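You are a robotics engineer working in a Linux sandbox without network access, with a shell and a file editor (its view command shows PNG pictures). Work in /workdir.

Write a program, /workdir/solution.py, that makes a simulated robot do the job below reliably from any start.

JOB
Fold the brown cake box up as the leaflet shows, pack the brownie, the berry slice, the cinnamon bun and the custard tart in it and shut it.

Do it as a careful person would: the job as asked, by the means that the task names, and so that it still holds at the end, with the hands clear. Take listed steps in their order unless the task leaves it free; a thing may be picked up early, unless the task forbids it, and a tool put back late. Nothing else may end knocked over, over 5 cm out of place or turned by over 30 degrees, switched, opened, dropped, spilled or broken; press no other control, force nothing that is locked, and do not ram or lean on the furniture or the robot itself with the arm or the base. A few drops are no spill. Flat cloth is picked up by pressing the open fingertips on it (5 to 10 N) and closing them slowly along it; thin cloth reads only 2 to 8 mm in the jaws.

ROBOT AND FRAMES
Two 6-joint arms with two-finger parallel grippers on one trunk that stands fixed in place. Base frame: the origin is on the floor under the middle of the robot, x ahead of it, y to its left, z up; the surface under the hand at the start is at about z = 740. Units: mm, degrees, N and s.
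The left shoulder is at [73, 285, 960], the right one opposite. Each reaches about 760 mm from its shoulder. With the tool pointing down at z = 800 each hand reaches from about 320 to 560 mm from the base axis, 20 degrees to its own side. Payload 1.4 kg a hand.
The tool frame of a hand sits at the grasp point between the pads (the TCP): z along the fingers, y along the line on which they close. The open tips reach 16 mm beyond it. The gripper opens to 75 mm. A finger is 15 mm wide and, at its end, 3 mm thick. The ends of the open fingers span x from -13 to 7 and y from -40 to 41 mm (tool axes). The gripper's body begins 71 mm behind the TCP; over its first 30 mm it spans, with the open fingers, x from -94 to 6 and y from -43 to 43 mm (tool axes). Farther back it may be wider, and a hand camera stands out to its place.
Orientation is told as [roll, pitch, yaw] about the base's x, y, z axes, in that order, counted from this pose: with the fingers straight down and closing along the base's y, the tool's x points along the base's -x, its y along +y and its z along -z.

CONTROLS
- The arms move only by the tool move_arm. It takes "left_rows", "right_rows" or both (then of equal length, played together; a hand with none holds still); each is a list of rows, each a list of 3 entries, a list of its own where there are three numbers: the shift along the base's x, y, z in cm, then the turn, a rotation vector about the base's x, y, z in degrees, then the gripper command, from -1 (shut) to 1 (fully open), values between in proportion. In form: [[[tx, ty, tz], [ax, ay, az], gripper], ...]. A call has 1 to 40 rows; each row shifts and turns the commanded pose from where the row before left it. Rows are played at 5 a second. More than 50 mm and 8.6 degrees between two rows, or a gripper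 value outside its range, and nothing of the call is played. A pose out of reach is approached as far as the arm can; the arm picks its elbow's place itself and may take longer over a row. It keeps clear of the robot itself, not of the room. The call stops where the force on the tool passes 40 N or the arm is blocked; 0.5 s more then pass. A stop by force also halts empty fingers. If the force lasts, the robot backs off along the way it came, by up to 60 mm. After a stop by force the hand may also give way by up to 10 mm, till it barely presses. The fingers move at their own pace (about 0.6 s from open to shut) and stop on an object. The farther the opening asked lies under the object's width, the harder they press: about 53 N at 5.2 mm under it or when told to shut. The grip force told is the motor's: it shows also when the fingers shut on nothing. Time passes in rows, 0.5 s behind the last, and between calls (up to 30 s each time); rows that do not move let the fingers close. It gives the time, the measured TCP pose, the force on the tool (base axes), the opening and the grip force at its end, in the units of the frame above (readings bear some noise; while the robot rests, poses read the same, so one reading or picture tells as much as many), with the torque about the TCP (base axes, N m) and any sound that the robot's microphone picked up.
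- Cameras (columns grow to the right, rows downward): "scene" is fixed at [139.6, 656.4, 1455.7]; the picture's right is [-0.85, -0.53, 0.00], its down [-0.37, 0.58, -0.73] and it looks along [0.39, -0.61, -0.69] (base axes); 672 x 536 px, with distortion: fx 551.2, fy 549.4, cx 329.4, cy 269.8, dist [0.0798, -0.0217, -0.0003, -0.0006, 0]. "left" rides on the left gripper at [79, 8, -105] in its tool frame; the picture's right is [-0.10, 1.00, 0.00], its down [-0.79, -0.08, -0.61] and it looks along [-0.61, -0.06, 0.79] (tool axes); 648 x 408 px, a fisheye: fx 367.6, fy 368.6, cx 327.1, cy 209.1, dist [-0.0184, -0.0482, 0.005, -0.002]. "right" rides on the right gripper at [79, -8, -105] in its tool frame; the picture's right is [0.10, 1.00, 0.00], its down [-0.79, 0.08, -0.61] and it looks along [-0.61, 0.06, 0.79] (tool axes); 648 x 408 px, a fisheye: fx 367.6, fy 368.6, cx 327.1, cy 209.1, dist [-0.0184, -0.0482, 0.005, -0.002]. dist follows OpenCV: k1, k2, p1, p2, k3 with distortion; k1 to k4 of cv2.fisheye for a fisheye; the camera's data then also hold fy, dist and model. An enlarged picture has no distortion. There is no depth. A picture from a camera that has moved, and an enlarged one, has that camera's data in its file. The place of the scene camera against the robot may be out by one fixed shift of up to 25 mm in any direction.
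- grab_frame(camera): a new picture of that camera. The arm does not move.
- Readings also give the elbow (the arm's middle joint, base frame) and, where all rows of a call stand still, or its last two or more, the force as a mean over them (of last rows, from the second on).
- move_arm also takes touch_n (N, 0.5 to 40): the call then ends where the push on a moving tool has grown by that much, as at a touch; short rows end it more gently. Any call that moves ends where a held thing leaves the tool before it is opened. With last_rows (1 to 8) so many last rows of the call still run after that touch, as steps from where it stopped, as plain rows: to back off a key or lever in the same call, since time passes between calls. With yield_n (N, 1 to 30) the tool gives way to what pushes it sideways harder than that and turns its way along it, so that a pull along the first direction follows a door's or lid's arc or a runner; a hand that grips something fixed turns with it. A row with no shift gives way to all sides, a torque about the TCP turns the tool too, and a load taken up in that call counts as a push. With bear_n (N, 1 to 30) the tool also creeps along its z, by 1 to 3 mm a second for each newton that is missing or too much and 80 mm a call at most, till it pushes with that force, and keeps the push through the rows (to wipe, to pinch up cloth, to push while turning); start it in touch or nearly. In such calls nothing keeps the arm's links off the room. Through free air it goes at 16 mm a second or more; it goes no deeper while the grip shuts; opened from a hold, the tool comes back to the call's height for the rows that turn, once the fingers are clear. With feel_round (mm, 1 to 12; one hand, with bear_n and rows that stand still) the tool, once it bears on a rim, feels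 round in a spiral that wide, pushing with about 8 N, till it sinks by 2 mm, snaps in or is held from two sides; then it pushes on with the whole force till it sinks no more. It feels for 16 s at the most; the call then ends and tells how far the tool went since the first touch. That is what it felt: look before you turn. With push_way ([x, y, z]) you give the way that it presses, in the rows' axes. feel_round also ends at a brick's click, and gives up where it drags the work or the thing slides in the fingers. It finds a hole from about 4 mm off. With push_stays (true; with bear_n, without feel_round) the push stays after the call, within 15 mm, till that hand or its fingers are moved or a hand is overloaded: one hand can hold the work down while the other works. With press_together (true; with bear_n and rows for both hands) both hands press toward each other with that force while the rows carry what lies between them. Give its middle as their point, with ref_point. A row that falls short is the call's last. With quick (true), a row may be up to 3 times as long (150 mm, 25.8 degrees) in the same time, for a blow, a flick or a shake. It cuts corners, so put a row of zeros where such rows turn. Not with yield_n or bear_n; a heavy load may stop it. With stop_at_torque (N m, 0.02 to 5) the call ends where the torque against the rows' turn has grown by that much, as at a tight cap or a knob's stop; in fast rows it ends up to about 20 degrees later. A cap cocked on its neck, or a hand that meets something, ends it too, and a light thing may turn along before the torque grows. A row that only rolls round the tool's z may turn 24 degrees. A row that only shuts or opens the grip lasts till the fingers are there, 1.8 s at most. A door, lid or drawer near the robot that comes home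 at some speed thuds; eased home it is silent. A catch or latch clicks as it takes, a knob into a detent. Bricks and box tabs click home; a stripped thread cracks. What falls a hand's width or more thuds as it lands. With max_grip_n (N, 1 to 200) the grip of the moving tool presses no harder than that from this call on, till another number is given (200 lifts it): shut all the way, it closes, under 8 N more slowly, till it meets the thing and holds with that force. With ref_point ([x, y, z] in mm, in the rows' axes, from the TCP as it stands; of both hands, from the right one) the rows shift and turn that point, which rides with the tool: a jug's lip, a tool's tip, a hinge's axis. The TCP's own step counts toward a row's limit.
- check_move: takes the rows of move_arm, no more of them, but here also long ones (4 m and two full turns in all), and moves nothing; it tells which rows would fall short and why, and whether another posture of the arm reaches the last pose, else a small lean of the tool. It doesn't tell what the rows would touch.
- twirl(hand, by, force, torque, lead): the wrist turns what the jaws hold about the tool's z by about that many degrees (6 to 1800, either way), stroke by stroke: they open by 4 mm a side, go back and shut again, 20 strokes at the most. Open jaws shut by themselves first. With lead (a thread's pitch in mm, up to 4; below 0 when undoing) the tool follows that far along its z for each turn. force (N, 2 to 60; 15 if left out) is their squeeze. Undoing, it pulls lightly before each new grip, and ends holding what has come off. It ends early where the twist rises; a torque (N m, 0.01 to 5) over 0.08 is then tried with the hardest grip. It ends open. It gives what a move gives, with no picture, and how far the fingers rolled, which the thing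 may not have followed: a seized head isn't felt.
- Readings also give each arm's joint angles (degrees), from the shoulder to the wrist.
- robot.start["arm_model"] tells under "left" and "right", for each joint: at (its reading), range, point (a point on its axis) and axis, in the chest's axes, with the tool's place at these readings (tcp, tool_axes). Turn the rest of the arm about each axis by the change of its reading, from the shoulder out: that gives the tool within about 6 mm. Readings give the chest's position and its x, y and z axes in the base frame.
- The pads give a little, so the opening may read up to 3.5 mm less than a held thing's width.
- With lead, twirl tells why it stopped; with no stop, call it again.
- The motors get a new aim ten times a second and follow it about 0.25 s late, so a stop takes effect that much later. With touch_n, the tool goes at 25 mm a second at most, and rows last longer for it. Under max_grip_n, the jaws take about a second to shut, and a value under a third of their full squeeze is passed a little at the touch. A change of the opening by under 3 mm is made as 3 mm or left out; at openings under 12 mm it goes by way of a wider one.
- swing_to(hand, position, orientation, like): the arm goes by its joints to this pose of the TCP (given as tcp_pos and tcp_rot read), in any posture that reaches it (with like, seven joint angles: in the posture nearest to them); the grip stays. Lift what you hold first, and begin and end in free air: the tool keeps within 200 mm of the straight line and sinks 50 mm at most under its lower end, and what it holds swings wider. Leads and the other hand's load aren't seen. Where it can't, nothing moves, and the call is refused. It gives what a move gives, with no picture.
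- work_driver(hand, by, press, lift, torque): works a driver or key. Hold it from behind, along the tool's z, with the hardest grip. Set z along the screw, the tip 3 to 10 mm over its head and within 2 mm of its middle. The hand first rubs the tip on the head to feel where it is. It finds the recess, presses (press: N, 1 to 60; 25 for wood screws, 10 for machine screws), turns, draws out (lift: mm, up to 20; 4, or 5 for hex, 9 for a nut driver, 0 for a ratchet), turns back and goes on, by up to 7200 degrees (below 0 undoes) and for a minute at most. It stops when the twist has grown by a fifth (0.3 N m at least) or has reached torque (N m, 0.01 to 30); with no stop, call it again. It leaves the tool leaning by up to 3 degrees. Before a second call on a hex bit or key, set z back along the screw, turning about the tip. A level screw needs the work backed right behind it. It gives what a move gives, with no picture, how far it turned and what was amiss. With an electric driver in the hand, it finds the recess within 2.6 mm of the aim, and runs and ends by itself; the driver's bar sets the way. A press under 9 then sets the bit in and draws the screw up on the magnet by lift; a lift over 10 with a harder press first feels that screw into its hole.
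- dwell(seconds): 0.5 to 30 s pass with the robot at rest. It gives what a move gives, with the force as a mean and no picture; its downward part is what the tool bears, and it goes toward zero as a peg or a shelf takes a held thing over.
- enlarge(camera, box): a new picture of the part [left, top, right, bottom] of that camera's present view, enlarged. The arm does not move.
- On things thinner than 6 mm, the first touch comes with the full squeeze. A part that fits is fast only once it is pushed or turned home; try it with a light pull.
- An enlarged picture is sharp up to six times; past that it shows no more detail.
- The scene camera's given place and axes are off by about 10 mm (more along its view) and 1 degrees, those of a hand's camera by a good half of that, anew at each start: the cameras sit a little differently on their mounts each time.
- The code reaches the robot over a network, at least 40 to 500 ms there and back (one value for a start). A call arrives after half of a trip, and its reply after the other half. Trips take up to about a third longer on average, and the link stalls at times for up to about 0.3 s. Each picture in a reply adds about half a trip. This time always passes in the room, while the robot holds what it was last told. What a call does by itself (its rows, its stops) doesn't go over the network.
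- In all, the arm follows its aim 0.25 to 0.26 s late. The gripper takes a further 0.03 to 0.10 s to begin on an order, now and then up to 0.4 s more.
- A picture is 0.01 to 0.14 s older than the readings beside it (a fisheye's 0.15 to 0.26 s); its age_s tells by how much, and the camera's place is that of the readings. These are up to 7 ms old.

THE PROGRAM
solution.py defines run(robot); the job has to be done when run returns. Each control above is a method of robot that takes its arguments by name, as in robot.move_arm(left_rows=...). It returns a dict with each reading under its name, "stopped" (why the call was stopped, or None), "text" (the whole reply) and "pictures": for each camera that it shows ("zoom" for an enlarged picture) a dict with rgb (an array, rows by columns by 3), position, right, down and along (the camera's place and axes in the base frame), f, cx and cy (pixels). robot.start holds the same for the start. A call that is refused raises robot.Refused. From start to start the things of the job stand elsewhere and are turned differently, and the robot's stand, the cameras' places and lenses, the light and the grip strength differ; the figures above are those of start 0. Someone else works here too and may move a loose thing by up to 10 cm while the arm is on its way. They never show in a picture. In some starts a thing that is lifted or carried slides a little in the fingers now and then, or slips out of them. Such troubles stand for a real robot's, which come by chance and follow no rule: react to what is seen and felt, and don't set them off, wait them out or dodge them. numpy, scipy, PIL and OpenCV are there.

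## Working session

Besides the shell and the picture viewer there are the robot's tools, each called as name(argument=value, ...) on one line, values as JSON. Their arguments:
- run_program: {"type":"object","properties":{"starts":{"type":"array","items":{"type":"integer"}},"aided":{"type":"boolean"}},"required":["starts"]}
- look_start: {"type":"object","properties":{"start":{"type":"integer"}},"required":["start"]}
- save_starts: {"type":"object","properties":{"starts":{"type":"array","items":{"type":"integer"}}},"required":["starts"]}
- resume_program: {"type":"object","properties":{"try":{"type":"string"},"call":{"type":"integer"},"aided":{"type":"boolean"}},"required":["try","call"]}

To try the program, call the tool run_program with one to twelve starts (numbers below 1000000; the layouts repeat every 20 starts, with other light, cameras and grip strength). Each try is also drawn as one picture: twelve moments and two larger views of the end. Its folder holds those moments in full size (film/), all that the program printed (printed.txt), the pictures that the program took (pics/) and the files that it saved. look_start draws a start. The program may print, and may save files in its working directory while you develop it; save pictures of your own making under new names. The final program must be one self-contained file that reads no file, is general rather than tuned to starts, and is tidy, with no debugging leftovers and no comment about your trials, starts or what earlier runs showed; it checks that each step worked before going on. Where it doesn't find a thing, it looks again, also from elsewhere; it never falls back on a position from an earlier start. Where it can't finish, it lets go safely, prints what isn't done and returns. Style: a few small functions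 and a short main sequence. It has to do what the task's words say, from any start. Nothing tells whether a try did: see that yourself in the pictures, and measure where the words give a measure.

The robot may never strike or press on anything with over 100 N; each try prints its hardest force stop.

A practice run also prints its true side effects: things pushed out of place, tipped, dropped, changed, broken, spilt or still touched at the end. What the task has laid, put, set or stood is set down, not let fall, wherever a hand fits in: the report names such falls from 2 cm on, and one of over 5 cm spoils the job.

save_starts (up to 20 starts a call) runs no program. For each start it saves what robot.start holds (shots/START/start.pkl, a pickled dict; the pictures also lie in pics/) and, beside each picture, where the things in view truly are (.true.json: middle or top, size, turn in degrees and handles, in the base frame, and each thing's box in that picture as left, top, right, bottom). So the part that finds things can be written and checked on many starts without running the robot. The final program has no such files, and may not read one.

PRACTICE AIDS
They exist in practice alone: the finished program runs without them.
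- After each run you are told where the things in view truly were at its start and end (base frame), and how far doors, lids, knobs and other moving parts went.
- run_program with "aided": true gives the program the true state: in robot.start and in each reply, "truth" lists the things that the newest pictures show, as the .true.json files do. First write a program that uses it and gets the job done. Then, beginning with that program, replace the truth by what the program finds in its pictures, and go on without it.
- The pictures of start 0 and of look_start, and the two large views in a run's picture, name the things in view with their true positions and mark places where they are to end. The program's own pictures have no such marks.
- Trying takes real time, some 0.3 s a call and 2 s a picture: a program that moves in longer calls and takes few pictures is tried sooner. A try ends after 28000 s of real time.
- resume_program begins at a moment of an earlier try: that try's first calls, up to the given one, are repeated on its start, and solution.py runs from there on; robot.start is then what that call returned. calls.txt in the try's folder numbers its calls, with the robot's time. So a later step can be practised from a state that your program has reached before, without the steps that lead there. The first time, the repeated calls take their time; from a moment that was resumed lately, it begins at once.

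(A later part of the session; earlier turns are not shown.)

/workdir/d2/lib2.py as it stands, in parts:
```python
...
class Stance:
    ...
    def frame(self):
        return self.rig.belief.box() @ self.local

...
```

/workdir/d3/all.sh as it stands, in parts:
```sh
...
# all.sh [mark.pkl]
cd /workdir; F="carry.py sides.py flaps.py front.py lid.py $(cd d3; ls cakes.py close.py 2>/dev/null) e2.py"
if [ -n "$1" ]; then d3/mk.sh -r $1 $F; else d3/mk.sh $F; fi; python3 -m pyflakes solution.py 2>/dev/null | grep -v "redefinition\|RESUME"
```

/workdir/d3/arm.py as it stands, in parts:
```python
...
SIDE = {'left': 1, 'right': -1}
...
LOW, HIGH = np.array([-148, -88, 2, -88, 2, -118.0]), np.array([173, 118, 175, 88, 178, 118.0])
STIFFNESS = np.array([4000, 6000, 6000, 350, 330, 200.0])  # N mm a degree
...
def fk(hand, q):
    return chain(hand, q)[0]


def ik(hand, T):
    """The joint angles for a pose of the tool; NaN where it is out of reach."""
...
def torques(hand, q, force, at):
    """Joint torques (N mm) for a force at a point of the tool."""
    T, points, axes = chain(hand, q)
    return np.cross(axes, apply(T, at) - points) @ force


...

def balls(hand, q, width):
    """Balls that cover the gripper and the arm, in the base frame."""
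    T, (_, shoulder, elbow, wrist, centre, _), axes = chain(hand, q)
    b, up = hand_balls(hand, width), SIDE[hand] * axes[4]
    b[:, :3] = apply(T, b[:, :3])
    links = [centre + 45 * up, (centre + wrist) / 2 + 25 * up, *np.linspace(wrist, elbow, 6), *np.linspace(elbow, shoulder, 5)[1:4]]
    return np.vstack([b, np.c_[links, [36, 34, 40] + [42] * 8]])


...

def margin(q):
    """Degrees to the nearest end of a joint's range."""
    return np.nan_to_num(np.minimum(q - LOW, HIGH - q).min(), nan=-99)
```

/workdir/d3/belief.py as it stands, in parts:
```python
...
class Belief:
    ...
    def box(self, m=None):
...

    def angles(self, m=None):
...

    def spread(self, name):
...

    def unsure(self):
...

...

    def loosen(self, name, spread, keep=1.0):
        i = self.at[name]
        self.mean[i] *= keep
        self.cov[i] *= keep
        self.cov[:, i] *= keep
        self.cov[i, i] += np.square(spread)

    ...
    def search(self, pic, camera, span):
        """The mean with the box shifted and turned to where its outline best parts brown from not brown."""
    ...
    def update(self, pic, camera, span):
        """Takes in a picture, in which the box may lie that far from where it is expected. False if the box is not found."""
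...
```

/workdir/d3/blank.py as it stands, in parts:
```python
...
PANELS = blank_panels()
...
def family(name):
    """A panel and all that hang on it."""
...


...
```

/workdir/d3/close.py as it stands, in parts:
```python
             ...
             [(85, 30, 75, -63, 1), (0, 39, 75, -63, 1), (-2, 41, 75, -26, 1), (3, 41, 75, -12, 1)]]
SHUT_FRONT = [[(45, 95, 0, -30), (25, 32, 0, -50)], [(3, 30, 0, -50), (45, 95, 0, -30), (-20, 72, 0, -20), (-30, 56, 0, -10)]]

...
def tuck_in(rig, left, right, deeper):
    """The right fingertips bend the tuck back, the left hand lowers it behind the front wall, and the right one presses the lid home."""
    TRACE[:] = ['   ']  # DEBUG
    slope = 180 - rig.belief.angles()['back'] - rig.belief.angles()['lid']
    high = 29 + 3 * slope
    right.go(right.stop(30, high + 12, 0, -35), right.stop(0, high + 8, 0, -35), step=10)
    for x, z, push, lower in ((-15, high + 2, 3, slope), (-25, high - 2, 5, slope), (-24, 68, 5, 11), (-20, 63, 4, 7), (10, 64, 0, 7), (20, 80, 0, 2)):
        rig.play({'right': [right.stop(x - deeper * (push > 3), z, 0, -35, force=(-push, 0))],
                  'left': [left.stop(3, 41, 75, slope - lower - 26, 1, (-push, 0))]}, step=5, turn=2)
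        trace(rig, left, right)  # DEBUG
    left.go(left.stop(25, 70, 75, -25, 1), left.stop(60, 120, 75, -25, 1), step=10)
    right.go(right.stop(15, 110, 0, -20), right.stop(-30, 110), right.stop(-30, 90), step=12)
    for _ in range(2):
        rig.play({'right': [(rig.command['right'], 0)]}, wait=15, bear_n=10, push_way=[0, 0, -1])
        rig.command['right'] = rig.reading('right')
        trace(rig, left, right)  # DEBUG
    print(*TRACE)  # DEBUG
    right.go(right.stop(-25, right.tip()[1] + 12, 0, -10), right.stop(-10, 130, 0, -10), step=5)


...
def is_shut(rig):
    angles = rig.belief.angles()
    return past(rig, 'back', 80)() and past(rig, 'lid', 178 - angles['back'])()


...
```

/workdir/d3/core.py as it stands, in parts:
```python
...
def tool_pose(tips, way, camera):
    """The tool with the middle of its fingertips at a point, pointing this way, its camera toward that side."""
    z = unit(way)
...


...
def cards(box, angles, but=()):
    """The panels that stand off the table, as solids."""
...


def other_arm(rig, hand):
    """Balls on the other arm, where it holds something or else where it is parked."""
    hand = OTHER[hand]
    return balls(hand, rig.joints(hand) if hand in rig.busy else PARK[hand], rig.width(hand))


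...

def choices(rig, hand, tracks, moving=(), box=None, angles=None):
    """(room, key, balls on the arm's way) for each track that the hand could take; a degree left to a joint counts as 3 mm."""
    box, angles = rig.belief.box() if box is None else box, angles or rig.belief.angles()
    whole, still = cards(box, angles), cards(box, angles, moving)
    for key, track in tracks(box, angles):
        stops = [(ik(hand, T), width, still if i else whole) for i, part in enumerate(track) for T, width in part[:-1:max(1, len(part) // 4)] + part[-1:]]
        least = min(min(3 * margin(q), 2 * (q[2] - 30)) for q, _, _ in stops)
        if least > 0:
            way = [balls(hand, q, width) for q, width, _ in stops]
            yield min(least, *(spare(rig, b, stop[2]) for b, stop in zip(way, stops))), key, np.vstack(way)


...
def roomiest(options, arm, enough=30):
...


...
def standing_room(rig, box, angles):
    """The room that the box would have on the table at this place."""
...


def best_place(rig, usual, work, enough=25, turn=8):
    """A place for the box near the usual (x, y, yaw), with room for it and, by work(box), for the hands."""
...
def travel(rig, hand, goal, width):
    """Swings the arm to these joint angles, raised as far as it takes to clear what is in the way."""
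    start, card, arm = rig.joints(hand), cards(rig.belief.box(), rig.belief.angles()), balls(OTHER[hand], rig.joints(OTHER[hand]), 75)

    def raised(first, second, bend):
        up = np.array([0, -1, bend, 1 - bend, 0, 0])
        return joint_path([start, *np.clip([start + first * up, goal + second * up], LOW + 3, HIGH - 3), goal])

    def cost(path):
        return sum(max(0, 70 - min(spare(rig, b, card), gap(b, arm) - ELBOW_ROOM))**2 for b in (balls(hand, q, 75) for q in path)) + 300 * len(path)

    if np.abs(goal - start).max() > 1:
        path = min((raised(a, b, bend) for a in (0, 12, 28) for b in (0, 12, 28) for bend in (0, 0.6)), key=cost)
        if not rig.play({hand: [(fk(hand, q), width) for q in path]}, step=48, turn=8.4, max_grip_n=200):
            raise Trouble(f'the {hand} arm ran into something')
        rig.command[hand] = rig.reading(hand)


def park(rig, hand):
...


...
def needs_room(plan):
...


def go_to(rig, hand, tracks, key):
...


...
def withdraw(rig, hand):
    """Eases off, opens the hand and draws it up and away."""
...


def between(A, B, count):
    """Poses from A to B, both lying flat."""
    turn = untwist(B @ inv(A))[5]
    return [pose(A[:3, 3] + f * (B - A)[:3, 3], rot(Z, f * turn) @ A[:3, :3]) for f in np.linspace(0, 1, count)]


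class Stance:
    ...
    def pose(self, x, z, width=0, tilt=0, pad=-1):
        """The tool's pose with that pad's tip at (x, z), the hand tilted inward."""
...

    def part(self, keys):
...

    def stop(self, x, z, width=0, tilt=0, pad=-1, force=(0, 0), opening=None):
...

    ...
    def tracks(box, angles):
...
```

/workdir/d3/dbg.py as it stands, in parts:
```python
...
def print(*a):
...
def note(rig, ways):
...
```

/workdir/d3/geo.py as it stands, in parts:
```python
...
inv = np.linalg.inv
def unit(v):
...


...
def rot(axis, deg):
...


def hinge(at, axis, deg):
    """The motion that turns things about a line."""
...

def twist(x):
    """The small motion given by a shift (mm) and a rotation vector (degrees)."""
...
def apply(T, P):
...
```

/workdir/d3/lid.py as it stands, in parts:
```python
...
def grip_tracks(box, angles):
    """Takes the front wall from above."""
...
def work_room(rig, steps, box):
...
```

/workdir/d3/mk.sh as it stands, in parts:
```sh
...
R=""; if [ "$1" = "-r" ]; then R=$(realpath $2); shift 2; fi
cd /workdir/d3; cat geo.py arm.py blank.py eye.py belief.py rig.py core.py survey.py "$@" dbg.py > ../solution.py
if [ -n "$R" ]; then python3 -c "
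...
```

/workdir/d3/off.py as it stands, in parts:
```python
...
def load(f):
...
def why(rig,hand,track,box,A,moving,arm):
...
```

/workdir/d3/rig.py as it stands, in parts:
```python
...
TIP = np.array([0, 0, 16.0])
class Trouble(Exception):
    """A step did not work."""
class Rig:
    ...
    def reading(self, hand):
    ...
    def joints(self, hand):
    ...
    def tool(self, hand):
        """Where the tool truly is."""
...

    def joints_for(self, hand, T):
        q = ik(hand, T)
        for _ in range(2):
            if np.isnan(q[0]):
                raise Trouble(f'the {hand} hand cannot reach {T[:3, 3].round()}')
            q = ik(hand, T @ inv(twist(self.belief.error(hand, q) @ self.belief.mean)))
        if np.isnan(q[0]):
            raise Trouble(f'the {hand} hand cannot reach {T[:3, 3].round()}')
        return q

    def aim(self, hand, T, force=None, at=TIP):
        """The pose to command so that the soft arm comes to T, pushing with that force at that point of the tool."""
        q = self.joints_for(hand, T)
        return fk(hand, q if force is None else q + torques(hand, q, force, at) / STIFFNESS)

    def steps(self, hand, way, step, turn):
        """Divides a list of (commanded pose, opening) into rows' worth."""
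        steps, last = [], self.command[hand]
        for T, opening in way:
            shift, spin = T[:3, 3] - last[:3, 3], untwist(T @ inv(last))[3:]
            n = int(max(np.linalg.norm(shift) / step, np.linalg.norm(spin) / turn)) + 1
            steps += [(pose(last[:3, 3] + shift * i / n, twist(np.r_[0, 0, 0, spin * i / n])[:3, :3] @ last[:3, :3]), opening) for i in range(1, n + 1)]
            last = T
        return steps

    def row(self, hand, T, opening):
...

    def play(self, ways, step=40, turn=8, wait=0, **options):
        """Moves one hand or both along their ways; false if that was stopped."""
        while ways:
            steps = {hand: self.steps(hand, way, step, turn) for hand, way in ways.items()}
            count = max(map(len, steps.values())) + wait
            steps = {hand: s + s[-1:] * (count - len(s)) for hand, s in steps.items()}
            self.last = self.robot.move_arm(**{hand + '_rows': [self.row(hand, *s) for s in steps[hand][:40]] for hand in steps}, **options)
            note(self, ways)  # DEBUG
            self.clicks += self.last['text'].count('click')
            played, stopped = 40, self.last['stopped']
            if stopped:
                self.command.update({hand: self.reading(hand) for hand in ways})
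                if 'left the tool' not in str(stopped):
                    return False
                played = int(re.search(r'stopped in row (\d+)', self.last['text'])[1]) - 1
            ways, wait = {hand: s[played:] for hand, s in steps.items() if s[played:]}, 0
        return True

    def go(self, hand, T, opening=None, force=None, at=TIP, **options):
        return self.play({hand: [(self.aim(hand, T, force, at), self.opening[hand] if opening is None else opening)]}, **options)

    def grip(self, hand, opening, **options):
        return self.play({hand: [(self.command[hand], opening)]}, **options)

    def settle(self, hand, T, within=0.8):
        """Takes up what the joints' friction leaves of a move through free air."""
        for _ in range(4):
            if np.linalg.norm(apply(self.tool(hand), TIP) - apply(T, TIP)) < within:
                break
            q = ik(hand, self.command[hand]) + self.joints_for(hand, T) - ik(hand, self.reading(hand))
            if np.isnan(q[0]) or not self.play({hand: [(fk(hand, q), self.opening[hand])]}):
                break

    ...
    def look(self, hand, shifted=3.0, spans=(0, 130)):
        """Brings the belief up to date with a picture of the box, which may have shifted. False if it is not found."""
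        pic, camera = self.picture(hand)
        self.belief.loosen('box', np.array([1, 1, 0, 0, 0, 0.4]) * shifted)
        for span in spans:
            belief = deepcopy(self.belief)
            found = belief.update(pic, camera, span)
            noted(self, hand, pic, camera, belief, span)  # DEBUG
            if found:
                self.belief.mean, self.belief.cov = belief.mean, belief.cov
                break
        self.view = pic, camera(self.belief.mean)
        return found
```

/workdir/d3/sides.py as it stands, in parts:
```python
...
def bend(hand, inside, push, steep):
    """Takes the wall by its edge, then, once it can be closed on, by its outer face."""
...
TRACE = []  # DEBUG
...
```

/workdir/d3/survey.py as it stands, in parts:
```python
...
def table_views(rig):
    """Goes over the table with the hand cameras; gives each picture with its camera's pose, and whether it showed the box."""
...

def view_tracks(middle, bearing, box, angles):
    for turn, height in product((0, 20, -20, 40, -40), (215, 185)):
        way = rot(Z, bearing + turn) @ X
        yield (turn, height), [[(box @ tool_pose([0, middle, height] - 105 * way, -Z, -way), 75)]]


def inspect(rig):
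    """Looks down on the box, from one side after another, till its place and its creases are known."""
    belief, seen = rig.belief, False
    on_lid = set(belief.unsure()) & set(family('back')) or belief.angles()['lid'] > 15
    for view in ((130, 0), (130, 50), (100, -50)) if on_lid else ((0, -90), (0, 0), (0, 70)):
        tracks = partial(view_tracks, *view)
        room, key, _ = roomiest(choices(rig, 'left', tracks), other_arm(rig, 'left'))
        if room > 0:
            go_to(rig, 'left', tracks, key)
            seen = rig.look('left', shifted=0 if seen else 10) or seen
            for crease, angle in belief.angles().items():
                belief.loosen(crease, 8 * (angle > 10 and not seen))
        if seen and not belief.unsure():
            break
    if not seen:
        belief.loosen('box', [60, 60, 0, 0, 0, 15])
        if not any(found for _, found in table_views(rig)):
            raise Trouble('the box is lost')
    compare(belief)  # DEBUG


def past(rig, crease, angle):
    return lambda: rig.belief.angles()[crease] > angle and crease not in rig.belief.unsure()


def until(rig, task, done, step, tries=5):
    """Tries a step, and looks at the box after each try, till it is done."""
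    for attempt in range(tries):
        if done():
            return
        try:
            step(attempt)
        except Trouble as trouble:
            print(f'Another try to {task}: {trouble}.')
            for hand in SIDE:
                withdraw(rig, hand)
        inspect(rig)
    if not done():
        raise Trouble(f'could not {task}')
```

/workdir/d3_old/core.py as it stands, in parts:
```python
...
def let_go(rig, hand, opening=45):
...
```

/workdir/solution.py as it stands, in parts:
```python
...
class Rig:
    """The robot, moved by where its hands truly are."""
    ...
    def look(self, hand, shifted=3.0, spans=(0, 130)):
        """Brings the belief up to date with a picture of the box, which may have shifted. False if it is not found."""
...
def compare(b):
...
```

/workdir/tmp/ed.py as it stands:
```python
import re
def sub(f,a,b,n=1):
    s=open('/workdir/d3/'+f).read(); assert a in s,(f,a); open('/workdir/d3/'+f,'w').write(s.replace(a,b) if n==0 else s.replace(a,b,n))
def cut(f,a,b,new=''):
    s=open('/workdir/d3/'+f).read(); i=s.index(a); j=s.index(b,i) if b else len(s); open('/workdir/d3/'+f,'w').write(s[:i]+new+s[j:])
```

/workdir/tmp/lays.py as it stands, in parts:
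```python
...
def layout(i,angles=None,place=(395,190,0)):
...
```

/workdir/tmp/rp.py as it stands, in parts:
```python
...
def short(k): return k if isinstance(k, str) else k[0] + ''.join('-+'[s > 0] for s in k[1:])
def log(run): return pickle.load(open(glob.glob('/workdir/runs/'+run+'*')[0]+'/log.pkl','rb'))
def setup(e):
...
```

```bash
cd /workdir; python3 - <<'E'
exec(open('tmp/ed.py').read())
# stops reset both hands; a row that falls short ends the call
cut('rig.py',"    def play(self","    def go(self",'''    def play(self, ways, step=40, turn=8, wait=0, **options):
        """Moves one hand or both along their ways; false if they did not get to the end."""
        while ways:
            steps = {hand: self.steps(hand, way, step, turn) for hand, way in ways.items()}
            count = max(map(len, steps.values())) + wait
            steps = {hand: s + s[-1:] * (count - len(s)) for hand, s in steps.items()}
            self.last = self.robot.move_arm(**{hand + '_rows': [self.row(hand, *s) for s in steps[hand][:40]] for hand in steps}, **options)
            note(self, ways)  # DEBUG
            text, played = self.last['text'], 40
            self.clicks += text.count('click')
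            if short := re.search(r'out of reach\\D*(\\d+)', text):
                self.command.update({hand: self.reading(hand) if f'{hand} hand out of' in text else s[int(short[1]) - 1][0] for hand, s in steps.items()})
                return False
            if self.last['stopped']:
                holding = {hand: [(self.command[hand], self.opening[hand])] for hand in self.busy - set(ways)}
                self.command = {hand: self.reading(hand) for hand in SIDE}
                if 'left the tool' not in text or not self.play(holding, step=15):
                    return False
                played = int(re.search(r'stopped in row (\\d+)', text)[1]) - 1
            ways, wait = {hand: s[played:] for hand, s in steps.items() if s[played:]}, 0
        return True

''')
sub('rig.py',"""        for span in spans:
            belief = deepcopy""","""        for crease in ('back', 'lid') * int(self.belief.angles()['lid'] > 15):
            self.belief.loosen(crease, np.sqrt(np.maximum(0, 9 - self.belief.spread(crease)**2)))
        for span in spans:
            belief = deepcopy""")
sub('core.py',"""def other_arm(rig, hand):""","""def likely_cards(belief, box):
    \"\"\"The card as solids, with the flaps that are not known at several angles.\"\"\"
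    spreads = {crease: belief.spread(crease)[0] for crease in belief.unsure() if belief.spread(crease)[0] > 9}
    return [solid for k in ((-1.6, 0, 1.6) if spreads else (0,))
            for solid in cards(box, {crease: angle + k * spreads.get(crease, 0) for crease, angle in belief.angles().items()})]


def other_arm(rig, hand):""")
sub('core.py',"""def choices(rig, hand, tracks, moving=(), box=None, angles=None):""","""def choices(rig, hand, tracks, moving=(), box=None):""")
sub('core.py',"""    box, angles = rig.belief.box() if box is None else box, angles or rig.belief.angles()
    whole, still = cards(box, angles), cards(box, angles, moving)
""","""    box, angles = rig.belief.box() if box is None else box, rig.belief.angles()
    whole, still, offsets = likely_cards(rig.belief, box), cards(box, angles, moving), rig.belief.mean[rig.belief.at[hand][:6]]
""")
sub('core.py',"min(3 * margin(q), 2","min(3 * margin(q - offsets), 2")
sub('core.py',"rig.joints(hand), cards(rig.belief.box(), rig.belief.angles()), balls","rig.joints(hand), likely_cards(rig.belief, rig.belief.box()), balls")
sub('core.py',"""        if not rig.play({hand: [(fk(hand, q), width) for q in path]}, step=48, turn=8.4, max_grip_n=200):
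            raise Trouble(f'the {hand} arm ran into something')
        rig.command[hand] = rig.reading(hand)
""","""        rig.play({hand: [(fk(hand, q), width) for q in path]}, step=48, turn=8.4, max_grip_n=200)
        rig.command[hand] = rig.reading(hand)
        if np.abs(rig.joints(hand) - goal).max() > 12:
            raise Trouble(f'the {hand} arm did not get through')
""")
cut('survey.py','def view_tracks','def inspect','''def view_tracks(middle, bearing, box, angles):
    """Looks down past the fingertips at a point of the box; from higher up, the hand has to slant away from its shoulder."""
    at = apply(box, [0, middle, 0])
    axis = np.cross(unit([at[0] - 60, at[1] - 300, 0]), Z)
    for (height, slant), turn in product(((215, 0), (185, 0), (250, 0), (250, 10), (285, 10), (285, 20), (320, 20)), (0, 20, -20, 40, -40)):
        way = box[:3, :3] @ rot(Z, bearing + turn) @ X
        yield (turn, height, slant), [[(hinge(at, axis, slant) @ tool_pose(at + height * (Z - 0.49 * way), -Z, -way), 75)]]


''')
sub('survey.py',"room, key, _ = roomiest(choices(rig, 'left', tracks), other_arm(rig, 'left'))","room, key, _ = roomiest(choices(rig, 'left', tracks), other_arm(rig, 'left'), 55 if on_lid else 30)")
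E
grep -n "choices(" d3/*.py | grep -v "def choices" | cut -c1-170 | grep -i "angles"; cat > tmp/o7.py <<'E'
import os; os.environ['MODS']='geo arm blank eye belief rig core survey carry sides flaps front lid cakes close'
exec(open('/workdir/tmp/rp.py').read().split("if __name__")[0])
exec(open('/workdir/tmp/lays.py').read())
base={('side',1):89,('side',-1):89,'front':90,'rim':82,'inner':98,**{('ear',a,b):90 for a in(1,-1) for b in(1,-1)}}
for lay,place in ((3,(430,145,16)),(6,(430,170,24)),(0,(375,140,38)),(0,(410,170,-8)),(0,(390,130,5))):
  for A,un in (({'back':40,'lid':50},{}),({'back':38,'lid':48,('wing',-1):47},{('wing',-1):30,'back':7,'lid':7}),({'back':26,'lid':46,'tuck':60,('wing',-1):97,('wing',1):97},{}),({'back':75,'lid':78,'tuck':72,('wing',-1):97,('wing',1):97},{'back':14,'lid':14})):
    rig=layout(lay,{**base,**A},place)
    for c,s in un.items(): rig.belief.loosen(c,s)
    print(place,A['back'],*['%.0f%s'%roomiest(choices(rig,'left',partial(view_tracks,*v)),other_arm(rig,'left'),55)[:2] for v in ((130,0),(130,50),(100,-50))])
E
python3 tmp/o7.py
```

```text
(430, 145, 16) 40 55(40, 250, 10) 55(0, 250, 10) 56(-20, 250, 10)
(430, 145, 16) 38 55(40, 250, 10) 55(0, 250, 10) 56(-20, 250, 10)
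(430, 145, 16) 26 62(40, 185, 0) 61(0, 185, 0) 56(-20, 250, 10)
(430, 145, 16) 75 64(-20, 185, 0) 55(0, 250, 10) 63(0, 185, 0)
(430, 170, 24) 40 53(40, 250, 10) 53(0, 250, 10) 54(-40, 250, 10)
(430, 170, 24) 38 53(40, 250, 10) 53(0, 250, 10) 54(-40, 250, 10)
(430, 170, 24) 26 63(40, 185, 0) 62(0, 185, 0) 54(-40, 250, 10)
(430, 170, 24) 75 65(-20, 185, 0) 53(0, 250, 10) 64(0, 185, 0)
(375, 140, 38) 40 44(0, 185, 0) 40(-40, 215, 0) 40(-40, 215, 0)
(375, 140, 38) 38 36(40, 215, 0) 39(-20, 215, 0) 39(20, 215, 0)
(375, 140, 38) 26 46(40, 185, 0) 46(-20, 185, 0) 41(40, 215, 0)
(375, 140, 38) 75 39(0, 215, 0) 30(-20, 250, 10) 62(-40, 185, 0)
(410, 170, -8) 40 56(-20, 250, 10) 59(0, 250, 10) 59(0, 250, 10)
(410, 170, -8) 38 56(-20, 250, 10) 59(0, 250, 10) 59(0, 250, 10)
(410, 170, -8) 26 60(40, 185, 0) 59(0, 185, 0) 59(0, 250, 10)
(410, 170, -8) 75 60(-20, 185, 0) 59(0, 250, 10) 58(0, 185, 0)
(390, 130, 5) 40 52(40, 250, 10) 53(20, 250, 10) 54(-40, 250, 10)
(390, 130, 5) 38 52(40, 250, 10) 53(20, 250, 10) 54(-40, 250, 10)
(390, 130, 5) 26 64(40, 185, 0) 63(0, 185, 0) 54(-40, 250, 10)
(390, 130, 5) 75 64(-20, 185, 0) 53(20, 250, 10) 64(0, 185, 0)
```

```bash
cd /workdir; python3 - <<'E'
exec(open('tmp/ed.py').read())
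sub('survey.py',"((215, 0), (185, 0), (250, 0), (250, 10), (285, 10), (285, 20), (320, 20))","((215, 0), (185, 0), (250, 0), (250, 10), (250, 16))")
E
cat > tmp/o8.py <<'E'
import os; os.environ['MODS']='geo arm blank eye belief rig core survey carry sides flaps front lid cakes close'
exec(open('/workdir/tmp/rp.py').read().split("if __name__")[0])
exec(open('/workdir/tmp/lays.py').read())
base={('side',1):89,('side',-1):89,'front':90,'rim':82,'inner':98,**{('ear',a,b):90 for a in(1,-1) for b in(1,-1)}}
name=('wing',-1)
for lay,A in ((3,{'back':42,'lid':52}),(6,{'back':38,'lid':50}),(2,{'back':40,'lid':50}),(11,{'back':38,'lid':48}),(14,{'back':38,'lid':48}),(10,{'back':38,'lid':48})):
  for gk in ((30,0,-1),(40,0,-1)):
    rig=layout(lay,{**base,**A},(390,130,5)); rig.grip_key=gk; steps=[partial(roll_tracks,name,(135,)),partial(fork_tracks,name)]
    t0=time.time(); box=best_place(rig,(430,170,0),lambda box:min(work_room(rig,steps,box),holding(rig,box)[0]),13); A_=rig.belief.angles()
    arm=holding(rig,box)[2]; out=[]
    for tr in steps:
        room,key,_=roomiest(choices(rig,'left',tr,family('back'),box),arm); out+=[key,why(rig,'left',dict(tr(box,A_))[key],box,A_,family('back'),arm),'|']
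    print('   ',lay,gk,'%.0fs'%(time.time()-t0),*out,'hold',why(rig,'right',dict(grip_tracks(box,A_))[gk],box,A_,PANELS,other_arm(rig,'right')),'stand %.0f'%standing_room(rig,box,A_))
E
python3 tmp/o8.py
```

```text
  place room 4 [450. 145.  16.]
    3 (30, 0, -1) 35s (135, 30, -15, 15, -1) arm 4@2.6 j6 4@0.0 card 8@0.1 | (-25, 1) body 29@0.2 | hold card 15@0.1 stand 17
  place room 5 [430. 145.  16.]
    3 (40, 0, -1) 26s (135, 30, -15, 15, -1) arm 5@2.6 j6 8@0.0 card 8@0.1 | (-25, 1) body 29@0.2 | hold card 15@0.1 stand 36
  place room 10 [430. 170.   0.]
    6 (30, 0, -1) 3s (135, 12, -15, 0, 1) card 10@0.1 arm 11@2.5 j6 16@1.12 | (0, 1) card 10@0.2 j4 19@0.0 | hold card 15@0.1 stand 21
  place room 5 [430. 195.   8.]
    6 (40, 0, -1) 15s (135, 12, -15, 0, 1) j6 5@1.12 arm 5@2.6 card 10@0.1 | (0, 1) card 10@0.2 j4 21@0.0 | hold card 15@0.1 stand 12
  place room 6 [430. 220.   8.]
    2 (30, 0, -1) 22s (135, 12, -15, 0, 1) arm 6@2.5 card 10@0.1 j6 11@1.12 | (0, 1) card 10@0.2 j4 20@0.0 | hold card 15@0.1 stand 83
  place room 7 [430. 120.  16.]
    2 (40, 0, -1) 43s (135, 30, 0, 15, -1) j6 7@0.0 card 8@0.1 j4 17@0.0 | (-25, 1) body 30@1.0 | hold card 15@0.1 stand 79
  place room 10 [410. 145.   0.]
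    11 (30, 0, -1) 4s (135, 12, -15, 0, 1) card 10@0.1 j6 12@1.12 arm 20@2.6 | (0, 1) card 10@0.2 j4 22@0.0 | hold card 15@0.1 stand 86
  place room 10 [410. 145.   0.]
    11 (40, 0, -1) 5s (135, 12, -15, 0, 1) card 10@0.1 arm 11@2.6 j6 12@1.12 | (0, 1) card 10@0.2 j4 22@0.0 | hold card 15@0.1 body 30@0.0 stand 86
  place room 10 [410. 145.   0.]
    14 (30, 0, -1) 5s (135, 12, -15, 0, 1) card 10@0.1 j6 12@1.12 arm 20@2.6 | (0, 1) card 10@0.2 j4 22@0.0 | hold card 15@0.1 stand 112
  place room 10 [410. 145.   0.]
    14 (40, 0, -1) 4s (135, 12, -15, 0, 1) card 10@0.1 arm 11@2.6 j6 12@1.12 | (0, 1) card 10@0.2 j4 22@0.0 | hold card 15@0.1 body 30@0.0 stand 112
  place room 10 [410. 145.   0.]
    10 (30, 0, -1) 4s (135, 12, -15, 0, 1) card 10@0.1 j6 12@1.12 arm 20@2.6 | (0, 1) card 10@0.2 j4 22@0.0 | hold card 15@0.1 stand 114
  place room 10 [410. 145.   0.]
    10 (40, 0, -1) 4s (135, 12, -15, 0, 1) card 10@0.1 arm 11@2.6 j6 12@1.12 | (0, 1) card 10@0.2 j4 22@0.0 | hold card 15@0.1 body 30@0.0 stand 114
```

```bash
cd /workdir; python3 - <<'E'
exec(open('tmp/ed.py').read())
sub('belief.py',"""    def loosen(self, name""","""    def joints(self, hand, T):
        \"\"\"About the joint readings at which the tool truly has this pose.\"\"\"
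        error = self.mean[self.at[hand]]
        return ik(hand, pose(-error[6:]) @ T) - error[:6]

    def loosen(self, name""")
cut('rig.py',"    def joints_for","    def steps",'''    def joints_for(self, hand, T):
        q = self.belief.joints(hand, T)
        if not np.isnan(q[0]):
            q = ik(hand, T @ inv(twist(self.belief.error(hand, q) @ self.belief.mean)))
        if np.isnan(q[0]):
            raise Trouble(f'the {hand} hand cannot reach {T[:3, 3].round()}')
        return in_range(q)

    def aim(self, hand, T, force=None, at=TIP):
        """The pose to command so that the soft arm comes to T, pushing with that force at that point of the tool."""
        q = self.joints_for(hand, T)
        return fk(hand, q if force is None else in_range(q + torques(hand, q, force, at) / STIFFNESS))

''')
sub('rig.py',"self.play({hand: [(fk(hand, q), self.opening[hand])]})","self.play({hand: [(fk(hand, in_range(q)), self.opening[hand])]})")
sub('core.py',"    whole, still, offsets = likely_cards(rig.belief, box), cards(box, angles, moving), rig.belief.mean[rig.belief.at[hand][:6]]\n","    whole, still = likely_cards(rig.belief, box), cards(box, angles, moving)\n")
sub('core.py',"""        stops = [(ik(hand, T), width, still if i else whole) for i, part in enumerate(track) for T, width in part[:-1:max(1, len(part) // 4)] + part[-1:]]
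        least = min(min(3 * margin(q - offsets), 2 * (q[2] - 30)) for q, _, _ in stops)
        if least > 0:
            way = [balls(hand, q, width) for q, width, _ in stops]
""","""        stops = [(T, width, still if i else whole) for i, part in enumerate(track) for T, width in part[:-1:max(1, len(part) // 4)] + part[-1:]]
        joints = [rig.belief.joints(hand, T) for T, _, _ in stops]
        least = min(min(3 * margin(q), 2 * (q[2] - 30)) for q in joints)
        if least > 0:
            way = [balls(hand, q, width, T) for q, (T, width, _) in zip(joints, stops)]
""")
sub('arm.py','''def balls(hand, q, width):
    """Balls that cover the gripper and the arm, in the base frame."""''','''def balls(hand, q, width, tool=None):
    """Balls that cover the gripper and the arm, in the base frame; tool is its true pose, if that is known."""''')
sub('arm.py',"b[:, :3] = apply(T, b[:, :3])","b[:, :3] = apply(T if tool is None else tool, b[:, :3])")
cut('arm.py','def margin',None,'''def in_range(q):
    return np.clip(q, LOW + 1, HIGH - 1)


def margin(q):
    """Degrees to the nearest end of a joint's range; the tool's roll may fall a little short."""
    return np.nan_to_num((np.minimum(q - LOW, HIGH - q) + [0, 0, 0, 0, 0, 2]).min(), nan=-99)
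''')
sub('close.py',"[(3, 30, 0, -50), (45, 95, 0, -30), (-20, 72, 0, -20), (-30, 56, 0, -10)]]","[(3, 30, 0, -50), (45, 130, 0, -25), (-25, 72, 0, -35), (-30, 110, 0, -10), (-30, 56, 0, -10)]]")
sub('close.py',"right.stop(-30, 110), right.stop(-30, 90)","right.stop(-30, 110, 0, -10), right.stop(-30, 90, 0, -10)")
E
python3 tmp/o8.py 2>&1 | cut -c1-150 | head -12; cat > tmp/r2.py <<'E'
exec(open('/workdir/tmp/rp.py').read().split("if __name__")[0])
for run in sys.argv[1:]:
  L=log(run); n=pickle.load(open(glob.glob('/workdir/runs/'+run+'*')[0]+'/mark_g.pkl','rb'))['last']['clock']; m=0
  for k,e in enumerate(L):
    if 'pic' in e and e['r']['clock']>n and not e['span'] and e['true']['lid']['now']>85 and m<4:
        out=[]; m+=1
        for by in (0,3):
            pic,b,cam=setup(e); p='%.0f±%.0f %.0f±%.0f'%(b.angles()['back'],b.spread('back')[0],b.angles()['lid'],b.spread('lid')[0])
            for c in ('back','lid'): b.loosen(c,np.sqrt(np.maximum(0,by**2-b.spread(c)**2)))
            ok=b.update(pic,cam,0); A=b.angles(); out+=['| %d %d/%d %.0f±%.1f %.0f±%.1f = %.1f'%(ok,*b.score,A['back'],b.spread('back')[0],A['lid'],b.spread('lid')[0],A['back']+A['lid'])]
        print(run,k,e['cam'][0],[round(e['true'][c]['now'],1) for c in('back','lid')],p,*out)
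E
python3 tmp/r2.py 085_start57 085_start46 085_start44 085_start54 085_start59 083_start40
```

```text
  place room 4 [450. 145.  16.]
    3 (30, 0, -1) 38s (135, 30, -15, 15, -1) arm 4@2.6 j6 4@0.0 card 8@0.1 | (-25, 1) body 29@0.2 | hold card 15@0.1 stand 17
  place room 5 [430. 145.  16.]
    3 (40, 0, -1) 30s (135, 30, -15, 15, -1) arm 5@2.6 j6 8@0.0 card 8@0.1 | (-25, 1) body 29@0.2 | hold card 15@0.1 stand 36
  place room 10 [430. 170.   0.]
    6 (30, 0, -1) 4s (135, 12, -15, 0, 1) card 10@0.1 arm 11@2.5 j6 16@1.12 | (0, 1) card 10@0.2 j4 19@0.0 | hold card 15@0.1 stand 21
  place room 5 [430. 195.   8.]
    6 (40, 0, -1) 16s (135, 12, -15, 0, 1) j6 5@1.12 arm 5@2.6 card 10@0.1 | (0, 1) card 10@0.2 j4 21@0.0 | hold card 15@0.1 stand 12
  place room 6 [430. 220.   8.]
    2 (30, 0, -1) 25s (135, 12, -15, 0, 1) arm 6@2.5 card 10@0.1 j6 11@1.12 | (0, 1) card 10@0.2 j4 20@0.0 | hold card 15@0.1 stand 83
  place room 8 [430. 120.  16.]
    2 (40, 0, -1) 37s (135, 30, 0, 15, -1) j6 7@0.0 card 8@0.1 j4 17@0.0 | (-25, 1) body 30@1.0 | hold card 15@0.1 stand 79
085_start57 589 l [87.7, 94.5] 75±14 78±14 | 1 180/183 88±0.7 90±0.5 = 177.5 | 1 180/183 88±0.7 90±0.5 = 177.5
085_start57 593 r [87.7, 94.5] 88±1 90±0 | 1 55/69 88±0.6 90±0.5 = 177.7 | 1 71/75 89±1.4 90±1.4 = 179.3
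085_start57 596 l [87.7, 94.5] 88±1 90±0 | 0 21/27 88±0.6 90±0.4 = 177.8 | 1 26/26 88±1.6 92±1.6 = 179.7
085_start57 603 l [87.7, 94.5] 88±1 90±0 | 1 189/200 88±0.5 90±0.4 = 177.8 | 1 188/199 88±0.7 90±0.5 = 177.7
085_start46 753 l [87.7, 94.5] 75±14 78±14 | 1 214/230 84±0.5 97±0.3 = 180.5 | 1 214/230 84±0.5 97±0.3 = 180.5
085_start46 755 l [87.7, 94.5] 84±0 97±0 | 1 135/158 84±0.4 97±0.3 = 180.6 | 1 134/144 88±0.6 94±0.5 = 181.6
085_start46 757 l [87.7, 94.5] 84±0 97±0 | 1 136/142 84±0.4 97±0.3 = 180.8 | 1 131/142 85±1.1 96±0.8 = 181.4
085_start44 708 l [87.7, 94.5] 75±14 78±14 | 1 137/144 88±0.9 95±0.6 = 182.1 | 1 137/144 88±0.9 95±0.6 = 182.1
085_start54 611 l [87.7, 94.5] 75±14 78±14 | 1 158/161 88±0.6 94±0.4 = 182.0 | 1 158/161 88±0.6 94±0.4 = 182.0
085_start59 633 l [87.7, 94.5] 75±14 78±14 | 1 145/151 87±1.0 95±0.6 = 181.8 | 1 145/151 87±1.0 95±0.6 = 181.8
083_start40 628 l [87.7, 94.5] 75±14 78±14 | 1 157/159 87±0.8 95±0.5 = 181.9 | 1 157/159 87±0.8 95±0.5 = 181.9
```

```bash
cd /workdir; cat d3/all.sh; cat d3/sides.py d3/front.py; head -12 d3/geo.py
```

```text
#!/bin/bash
# all.sh [mark.pkl]
cd /workdir; F="carry.py sides.py flaps.py front.py lid.py $(cd d3; ls cakes.py close.py 2>/dev/null) e2.py"
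if [ -n "$1" ]; then d3/mk.sh -r $1 $F; else d3/mk.sh $F; fi; python3 -m pyflakes solution.py 2>/dev/null | grep -v "redefinition\|RESUME"


# ---------------------------------------------------------------- the side walls

BITE = [[(-30, 85, 75, 0)], [(-18, 3, 75, -2), (-18, 3, 55, 42), (-55, 3, 75, 0), (-55, 3, 30, 42)]]


def side_tracks(rig, s):
    return stances(rig, 'left', ('side', s), (0, -35, 35), (10, 20, 0), BITE)


def behind(angle, r, off=4):
    """The point, in a crease's frame, that lies off the middle of a wall at that angle, on its outer side."""
    c, s = np.cos(np.radians(angle)), np.sin(np.radians(angle))
    return r * c + off * s, 1.5 + r * s - off * c


def nip(hand, width, tilts, push, grip):
    """A small step in which the hand closes and tilts about its inner fingertip, which keeps bearing on the floor."""
    opening, at = max(width, hand.width() - 6), hand.tip(-1, 6)
    hand.go(*[hand.stop(*at, (hand.width() + opening) / 2 + 6, tilt, force=(-push / 5, -push), opening=opening) for tilt in tilts], max_grip_n=grip)
    TRACE.append('%.0f' % tang(hand.crease))  # DEBUG


def bend(hand, inside, push, steep):
    """Takes the wall by its edge, then, once it can be closed on, by its outer face."""
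    for tilts in (range(0, 19, 3), (21, 24, 27), (31, 34), (37, 40), *[(40,)] * 3)[:7 if steep else 3]:
        if hand.width() > 1.1 * inside:
            nip(hand, inside, tilts, push, 12)
    reach, start = -hand.tip()[0], hand.tilt()
    if steep and hand.width() < 1.1 * inside + 12 and reach > 25:
        for angle in (116, 124, 131, 138):
            x, z = np.subtract(behind(angle, 0.66 * reach, 1.5), (-reach, 4))
            if np.hypot(x, z) < hand.width() - 2:
                tilt = np.degrees(np.arctan2(z, x))
                nip(hand, np.hypot(x, z), np.linspace(start, tilt, int(abs(tilt - start) / 3) + 2)[1:], push, 28)
                start = tilt


def bite(rig, s, attempt):
    """One fingertip holds the floor down; the other pad takes a side wall, and the hand tilts and closes."""
    belief, name, tracks = rig.belief, ('side', s), side_tracks(rig, s)
    make_room(rig, [tracks], family(name))
    key = choose(rig, 'left', tracks, family(name))
    approach(rig, 'left', tracks, key)
    hand, angle = Stance(rig, 'left', belief.box(), name, *key), belief.angles()[name]
    inside, push = min(55, 68 - 51 * np.cos(np.radians(angle - 4))), 22 if angle < 28 else 17
    level = (-1.7, -2.8, -0.6, -3.6)[attempt % 4] if angle < 4 else 0
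    T = hand.pose(37.5 - inside, 3 + 0.65 * level, 75, level, 0)
    follow(rig, 'left', [(above(T, 75), 75), (above(T, 8), 75)], step=15, max_grip_n=200)
    rig.settle('left', above(T, 8), 1.5)
    rig.go('left', T, step=4)
    press(rig, 'left', T, -push * Z, hand.corner(0 if angle < 4 else -1, 75), deepest=10)
    TRACE[:] = ['  bite %.0f:' % angle]  # DEBUG
    belief.expect(name, min(angle + 15, 85), 18)
    rig.grip('left', 60, max_grip_n=12, wait=3)
    try:  # DEBUG
        bend(hand, inside, push, angle > 28)
    finally:  # DEBUG
        print(*TRACE)  # DEBUG
    at, tilt, widths = hand.tip(-1, 6), hand.tilt(), [*np.arange(hand.width(), 75, 8), 75, 75]
    hand.go(*[hand.stop(*at, width + 6, tilt, force=(0, -5), opening=lag) for width, lag in zip(widths[1:], widths)],
            hand.stop(at[0], 45, 81, tilt, opening=75), hand.stop(*BITE[0][0]), step=20, max_grip_n=200)


TRACE = []  # DEBUG


def crease_tracks(most, box, angles):
    """Pinches the far side wall and lays it well over the floor."""
    for lean, c in product((0, 15, -15, 30), (-1, 1)):
        turn = [(box @ folded({('side', 1): a})['side', 1] @ tool_pose([108, 0, 1.5], rot(Z, lean) @ -X, c * Y), 0) for a in np.linspace(97, most, 9)]
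        T = turn[0][0]
        yield (lean, c), ([(back(T, 60), 75), (T, 75)], turn, turn[::-1], [(T, 40), (back(T, 60), 40)])


def crease_far_side(rig, attempt):
    tracks = partial(crease_tracks, 153)
    make_room(rig, [tracks], family(('side', 1)))
    roll_flap(rig, ('side', 1), tracks, 22)


def raise_sides(rig):
    until(rig, 'raise the right side wall', past(rig, ('side', 1), 66), partial(bite, rig, 1), 12)
    until(rig, 'crease the right side wall', past(rig, ('side', 1), 86.5), partial(crease_far_side, rig))
    until(rig, 'raise the left side wall', past(rig, ('side', -1), 71), partial(bite, rig, -1), 12)


# ---------------------------------------------------------------- the front wall

ROLL = [[(30, 135, 0, 0), (100, 110, 0, -20), (128, 70, 0, -32)],
        [(116, 20, 0, -35), (96, 10, 0, -35), (82, 30, 0, -42), (58, 60, 40, -50), (28, 80, 66, -48), (0, 86, 66, -45)],
        [(-18, 82, 66, -42), (-30, 68, 59, -32), (-36, 55, 49, -20), (-35, 41, 40, -8), (-28, 29, 31, 0), (-21, 21, 22, 0)],
        [(-28, 8, 30, 3), (-7, 8, 9, -4), (-25, 110, 45, 0)]]
ROLL_PUSH = [(0, 0)] * 4 + [(-3, 0), (-4, 0), (-5, -2), (-5, -4), (-4, -5), (-2, -5), (0, -5), (0, -5)]


def roll_over_tracks(rig):
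    return stances(rig, 'right', 'front', (15, 0, 32), (15, 28), ROLL)


def hold_tracks(box, angles):
    """Holds the near side wall upright."""
    for lean, v, c in product((50, 35), (25, 0), (1, -1)):
        flared, upright = (box @ folded({('side', -1): a})['side', -1] @ tool_pose([-116, v, 1.5], rot(Z, -lean) @ X, c * Y) for a in (82, 91))
        yield (lean, v, c), [[(above(flared, 70), 66), (flared, 66)], [(upright, 0)]]


def front_plan(rig, box=None):
    return roomiest_pair(choices(rig, 'left', hold_tracks, family(('side', -1)), box), choices(rig, 'right', roll_over_tracks(rig), PANELS, box))


def sight(rig, hand, tracks, key):
    """Comes along the first part of a track, looking at each of its stops."""
    for i in range(1, len(approach(rig, hand, tracks, key)[0])):
        follow(rig, hand, [dict(tracks(rig.belief.box(), rig.belief.angles()))[key][0][i]], step=25)
        rig.look(hand, spans=(0,))


def close_wall(hand):
    """The fingers reach down on both sides of the front wall and close its two layers. Gives their thickness."""
    hand.go(hand.stop(1.5, 20, 30, 3, 1), hand.stop(1.5, 8, 30, 3, 1, (0, -2)), step=4, turn=3)
    for width, tilt in ((24, 0), (20, -2), (16, -4), (12, -4), (8, -3), (0, 0)):
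        hand.go(hand.stop(1.5, 8, max(width, 9), tilt, 1, opening=width), step=3, turn=3)
    for grip in (25, 12):
        hand.go(hand.stop(-3, hand.tip()[1] - 1, pad=0, force=(0, -grip / 2)), step=3, max_grip_n=grip, wait=3)
    print('  closed w%.1f' % hand.width(), *['%.0f' % tang(c) for c in ('front', 'rim', 'inner', ('side', 1))], tang(('side', -1)))  # DEBUG
    thickness = hand.width()
    hand.go(hand.stop(-3, 22, 45, pad=0), hand.stop(-3, 110, 45, pad=0), step=15, max_grip_n=200)
    return thickness


def seat_tabs(rig, key):
    """Presses on the front wall's rim till both tabs have clicked home."""
    for offset in (key[0], key[0] - 30):
        if rig.clicks < 2:
            hand = Stance(rig, 'right', rig.belief.box(), 'front', offset, *key[1:])
            hand.go(hand.stop(-6, 85), step=15, wait=2)
            rig.settle('right', hand.pose(-6, 60))
            for push in (6, 12, 20, 26):
                if rig.clicks < 2:
                    hand.go(hand.stop(-6, min(hand.tip()[1], 56), force=(0, -push)), step=4)
            hand.go(hand.stop(-6, 100))


def roll_front(rig):
    """With the left hand holding the box, the right one lifts the front wall and rolls the inner wall over the ears."""
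    belief, (left, right) = rig.belief, needs_room(front_plan(rig))
    come, hold = approach(rig, 'left', hold_tracks, left)
    follow(rig, 'left', come, step=20)
    pinch(rig, 'left')
    rig.busy.add('left')
    follow(rig, 'left', hold, -5 * Z, turn=4)
    press(rig, 'left', hold[0][0], -16 * Z)
    belief.expect(('side', -1), 90, 2)
    sight(rig, 'right', roll_over_tracks(rig), right)
    hand, before = Stance(rig, 'right', belief.box(), 'front', *right), belief.angles()
    for crease, angle, spread in (('front', 55, 18), ('rim', 45, 15), ('inner', 50, 20), (('side', -1), 80, 7)):
        belief.expect(crease, angle, spread)
    for key, push in zip(ROLL[1] + ROLL[2], ROLL_PUSH):
        hand.go(hand.stop(*key, force=push), step=10 if key[0] >= 0 else 8, turn=4)
        TRACE.append('%.0f/%.0f/%.0f' % (tang('front'), tang('rim'), tang('inner')))  # DEBUG
    print(' ', *TRACE[-8:])  # DEBUG
    if close_wall(hand) < 2:
        for crease in ('front', 'rim', 'inner'):
            belief.expect(crease, before[crease], 6)
        raise Trouble('the right hand missed the front wall')
    seat_tabs(rig, right)
    if rig.clicks:
        for crease, angle in (('front', 90), ('rim', 82), ('inner', 98), *[(c, 90) for s in (-1, 1) for c in (('side', s), ('ear', s, -1))]):
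            belief.expect(crease, angle, 6 if crease == 'front' else 2)
    withdraw(rig, 'left')


def fold_front(rig, attempt):
    """First tips the box over its front crease, so that the front wall stands off the table."""
    flat = rig.belief.angles()['front'] < 11
    rig.clicks = 0
    if flat or front_plan(rig)[0] < 0 and attempt % 2:
        carry(rig, best_place(rig, (370, 170, 5), lambda box: front_plan(rig, box)[0]), min(44 + 4 * attempt, 52) * flat)
    else:
        roll_front(rig)


def raise_front(rig):
    until(rig, 'fold the front wall', lambda: rig.clicks > 1 and rig.belief.angles()['front'] > 83, partial(fold_front, rig), 7)
import re
from copy import deepcopy
from functools import partial
from itertools import product

import cv2
import numpy as np
from scipy.spatial.transform import Rotation

X, Y, Z = np.eye(3)
DOWN = np.diag([-1.0, 1.0, -1.0])
inv = np.linalg.inv
```

```bash
cd /workdir; python3 - <<'E'
exec(open('tmp/ed.py').read())
sub('close.py',"past(rig, 'lid', 178 - angles['back'])()","past(rig, 'lid', 175 - angles['back'])()")
sub('sides.py',"""    try:  # DEBUG
        bend(hand, inside, push, angle > 28)
    finally:  # DEBUG
        print(*TRACE)  # DEBUG
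""","""    bend(hand, inside, push, angle > 28)
    print(*TRACE)  # DEBUG
""")
cut('survey.py','def inspect','def past','''def glance(rig, tracks, enough, shifted):
    """Looks at the box with the left hand's camera from the end of one of these tracks. False if it is not seen."""
    room, key, _ = roomiest(choices(rig, 'left', tracks), other_arm(rig, 'left'), enough)
    try:
        needs_room([room - 10])
        go_to(rig, 'left', tracks, key)
    except Trouble:
        return False
    return rig.look('left', shifted)


def inspect(rig):
    """Looks down on the box, from one side after another, till its place and its creases are known."""
    belief, seen = rig.belief, False
    on_lid = set(belief.unsure()) & set(family('back')) or belief.angles()['lid'] > 15
    for view in ((130, 0), (130, 50), (100, -50)) if on_lid else ((0, -90), (0, 0), (0, 70)):
        seen = glance(rig, partial(view_tracks, *view), 55 if on_lid else 30, 0 if seen else 10) or seen
        for crease, angle in belief.angles().items():
            belief.loosen(crease, 8 * (angle > 10 and not seen))
        if seen and not belief.unsure():
            break
    if not seen:
        belief.loosen('box', [60, 60, 0, 0, 0, 15])
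        if not any(found for _, found in table_views(rig)):
            raise Trouble('the box is lost')
    compare(belief)  # DEBUG


''')
sub('survey.py',"""    try:
        needs_room([room - 10])
        go_to(rig, 'left', tracks, key)
    except Trouble:
        return False
    return rig.look('left', shifted)
""","""    with suppress(Trouble):
        if room > 0:
            go_to(rig, 'left', tracks, key)
            return rig.look('left', shifted)
    return False
""")
sub('geo.py',"import re\n","import re\nfrom contextlib import suppress\n")
E
cat > d3/main.py <<'E'


# ---------------------------------------------------------------- the job

STEPS = {'find the box and the cakes': survey, 'fold the side walls up': raise_sides, 'fold the ears in': fold_ears,
         'fold the front wall up and roll the inner wall over': raise_front, 'raise the back wall and the lid': raise_lid,
         'fold the wings and the tuck in': fold_lid_flaps, 'pack the cakes': pack_cakes, 'shut the lid': shut_box}


def run(robot):
    rig, to_do = Rig(robot), dict(STEPS)
    try:
        for task, step in STEPS.items():
            step(rig)
            del to_do[task]
        print('The box is folded, packed and shut.')
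    except (Trouble, robot.Refused) as trouble:
        print(f'Stopped: {trouble}. Not done: {"; ".join(to_do)}.')
        let_go(rig)
    for hand in SIDE:
        with suppress(Trouble, robot.Refused):
            park(rig, hand)
E
python3 - <<'E'
exec(open('/workdir/tmp/ed.py').read())
sub('core.py',"def between(A","""def let_go(rig):
    for hand in SIDE:
        withdraw(rig, hand)


def between(A""")
sub('survey.py',"""            for hand in SIDE:
                withdraw(rig, hand)
""","""            let_go(rig)
""")
E
cat > d3/final.sh <<'E'
#!/bin/bash
cd /workdir/d3
( cat head.txt; for m in geo arm blank eye belief rig core survey carry sides flaps front lid cakes close main; do cat $m.py; done ) | grep -v '# DEBUG$' | python3 -c "
import sys,re; print(re.sub(r'\n{4,}','\n\n\n',sys.stdin.read()).rstrip())" > /workdir/solution.py
cd /workdir; python3 -m pyflakes solution.py; wc solution.py
E
chmod +x d3/final.sh; cat > d3/head.txt <<'E'
"""Folds the cake box from its flat blank as the leaflet shows, packs the four cakes in it and shuts it.

Every picture of a hand camera is fitted with a model of the blank. That keeps up a belief about the box's place, its
crease angles and the arms' own errors. Each step is planned on that belief, looked at afterwards, and repeated till done.
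Units: mm, degrees, N. In the box's frame x points to the right side wall, y to the lid and z up.
"""
E
d3/final.sh; d3/all.sh
```

```text
 1812 11930 88243 solution.py
python3.13: No module named pyflakes
```

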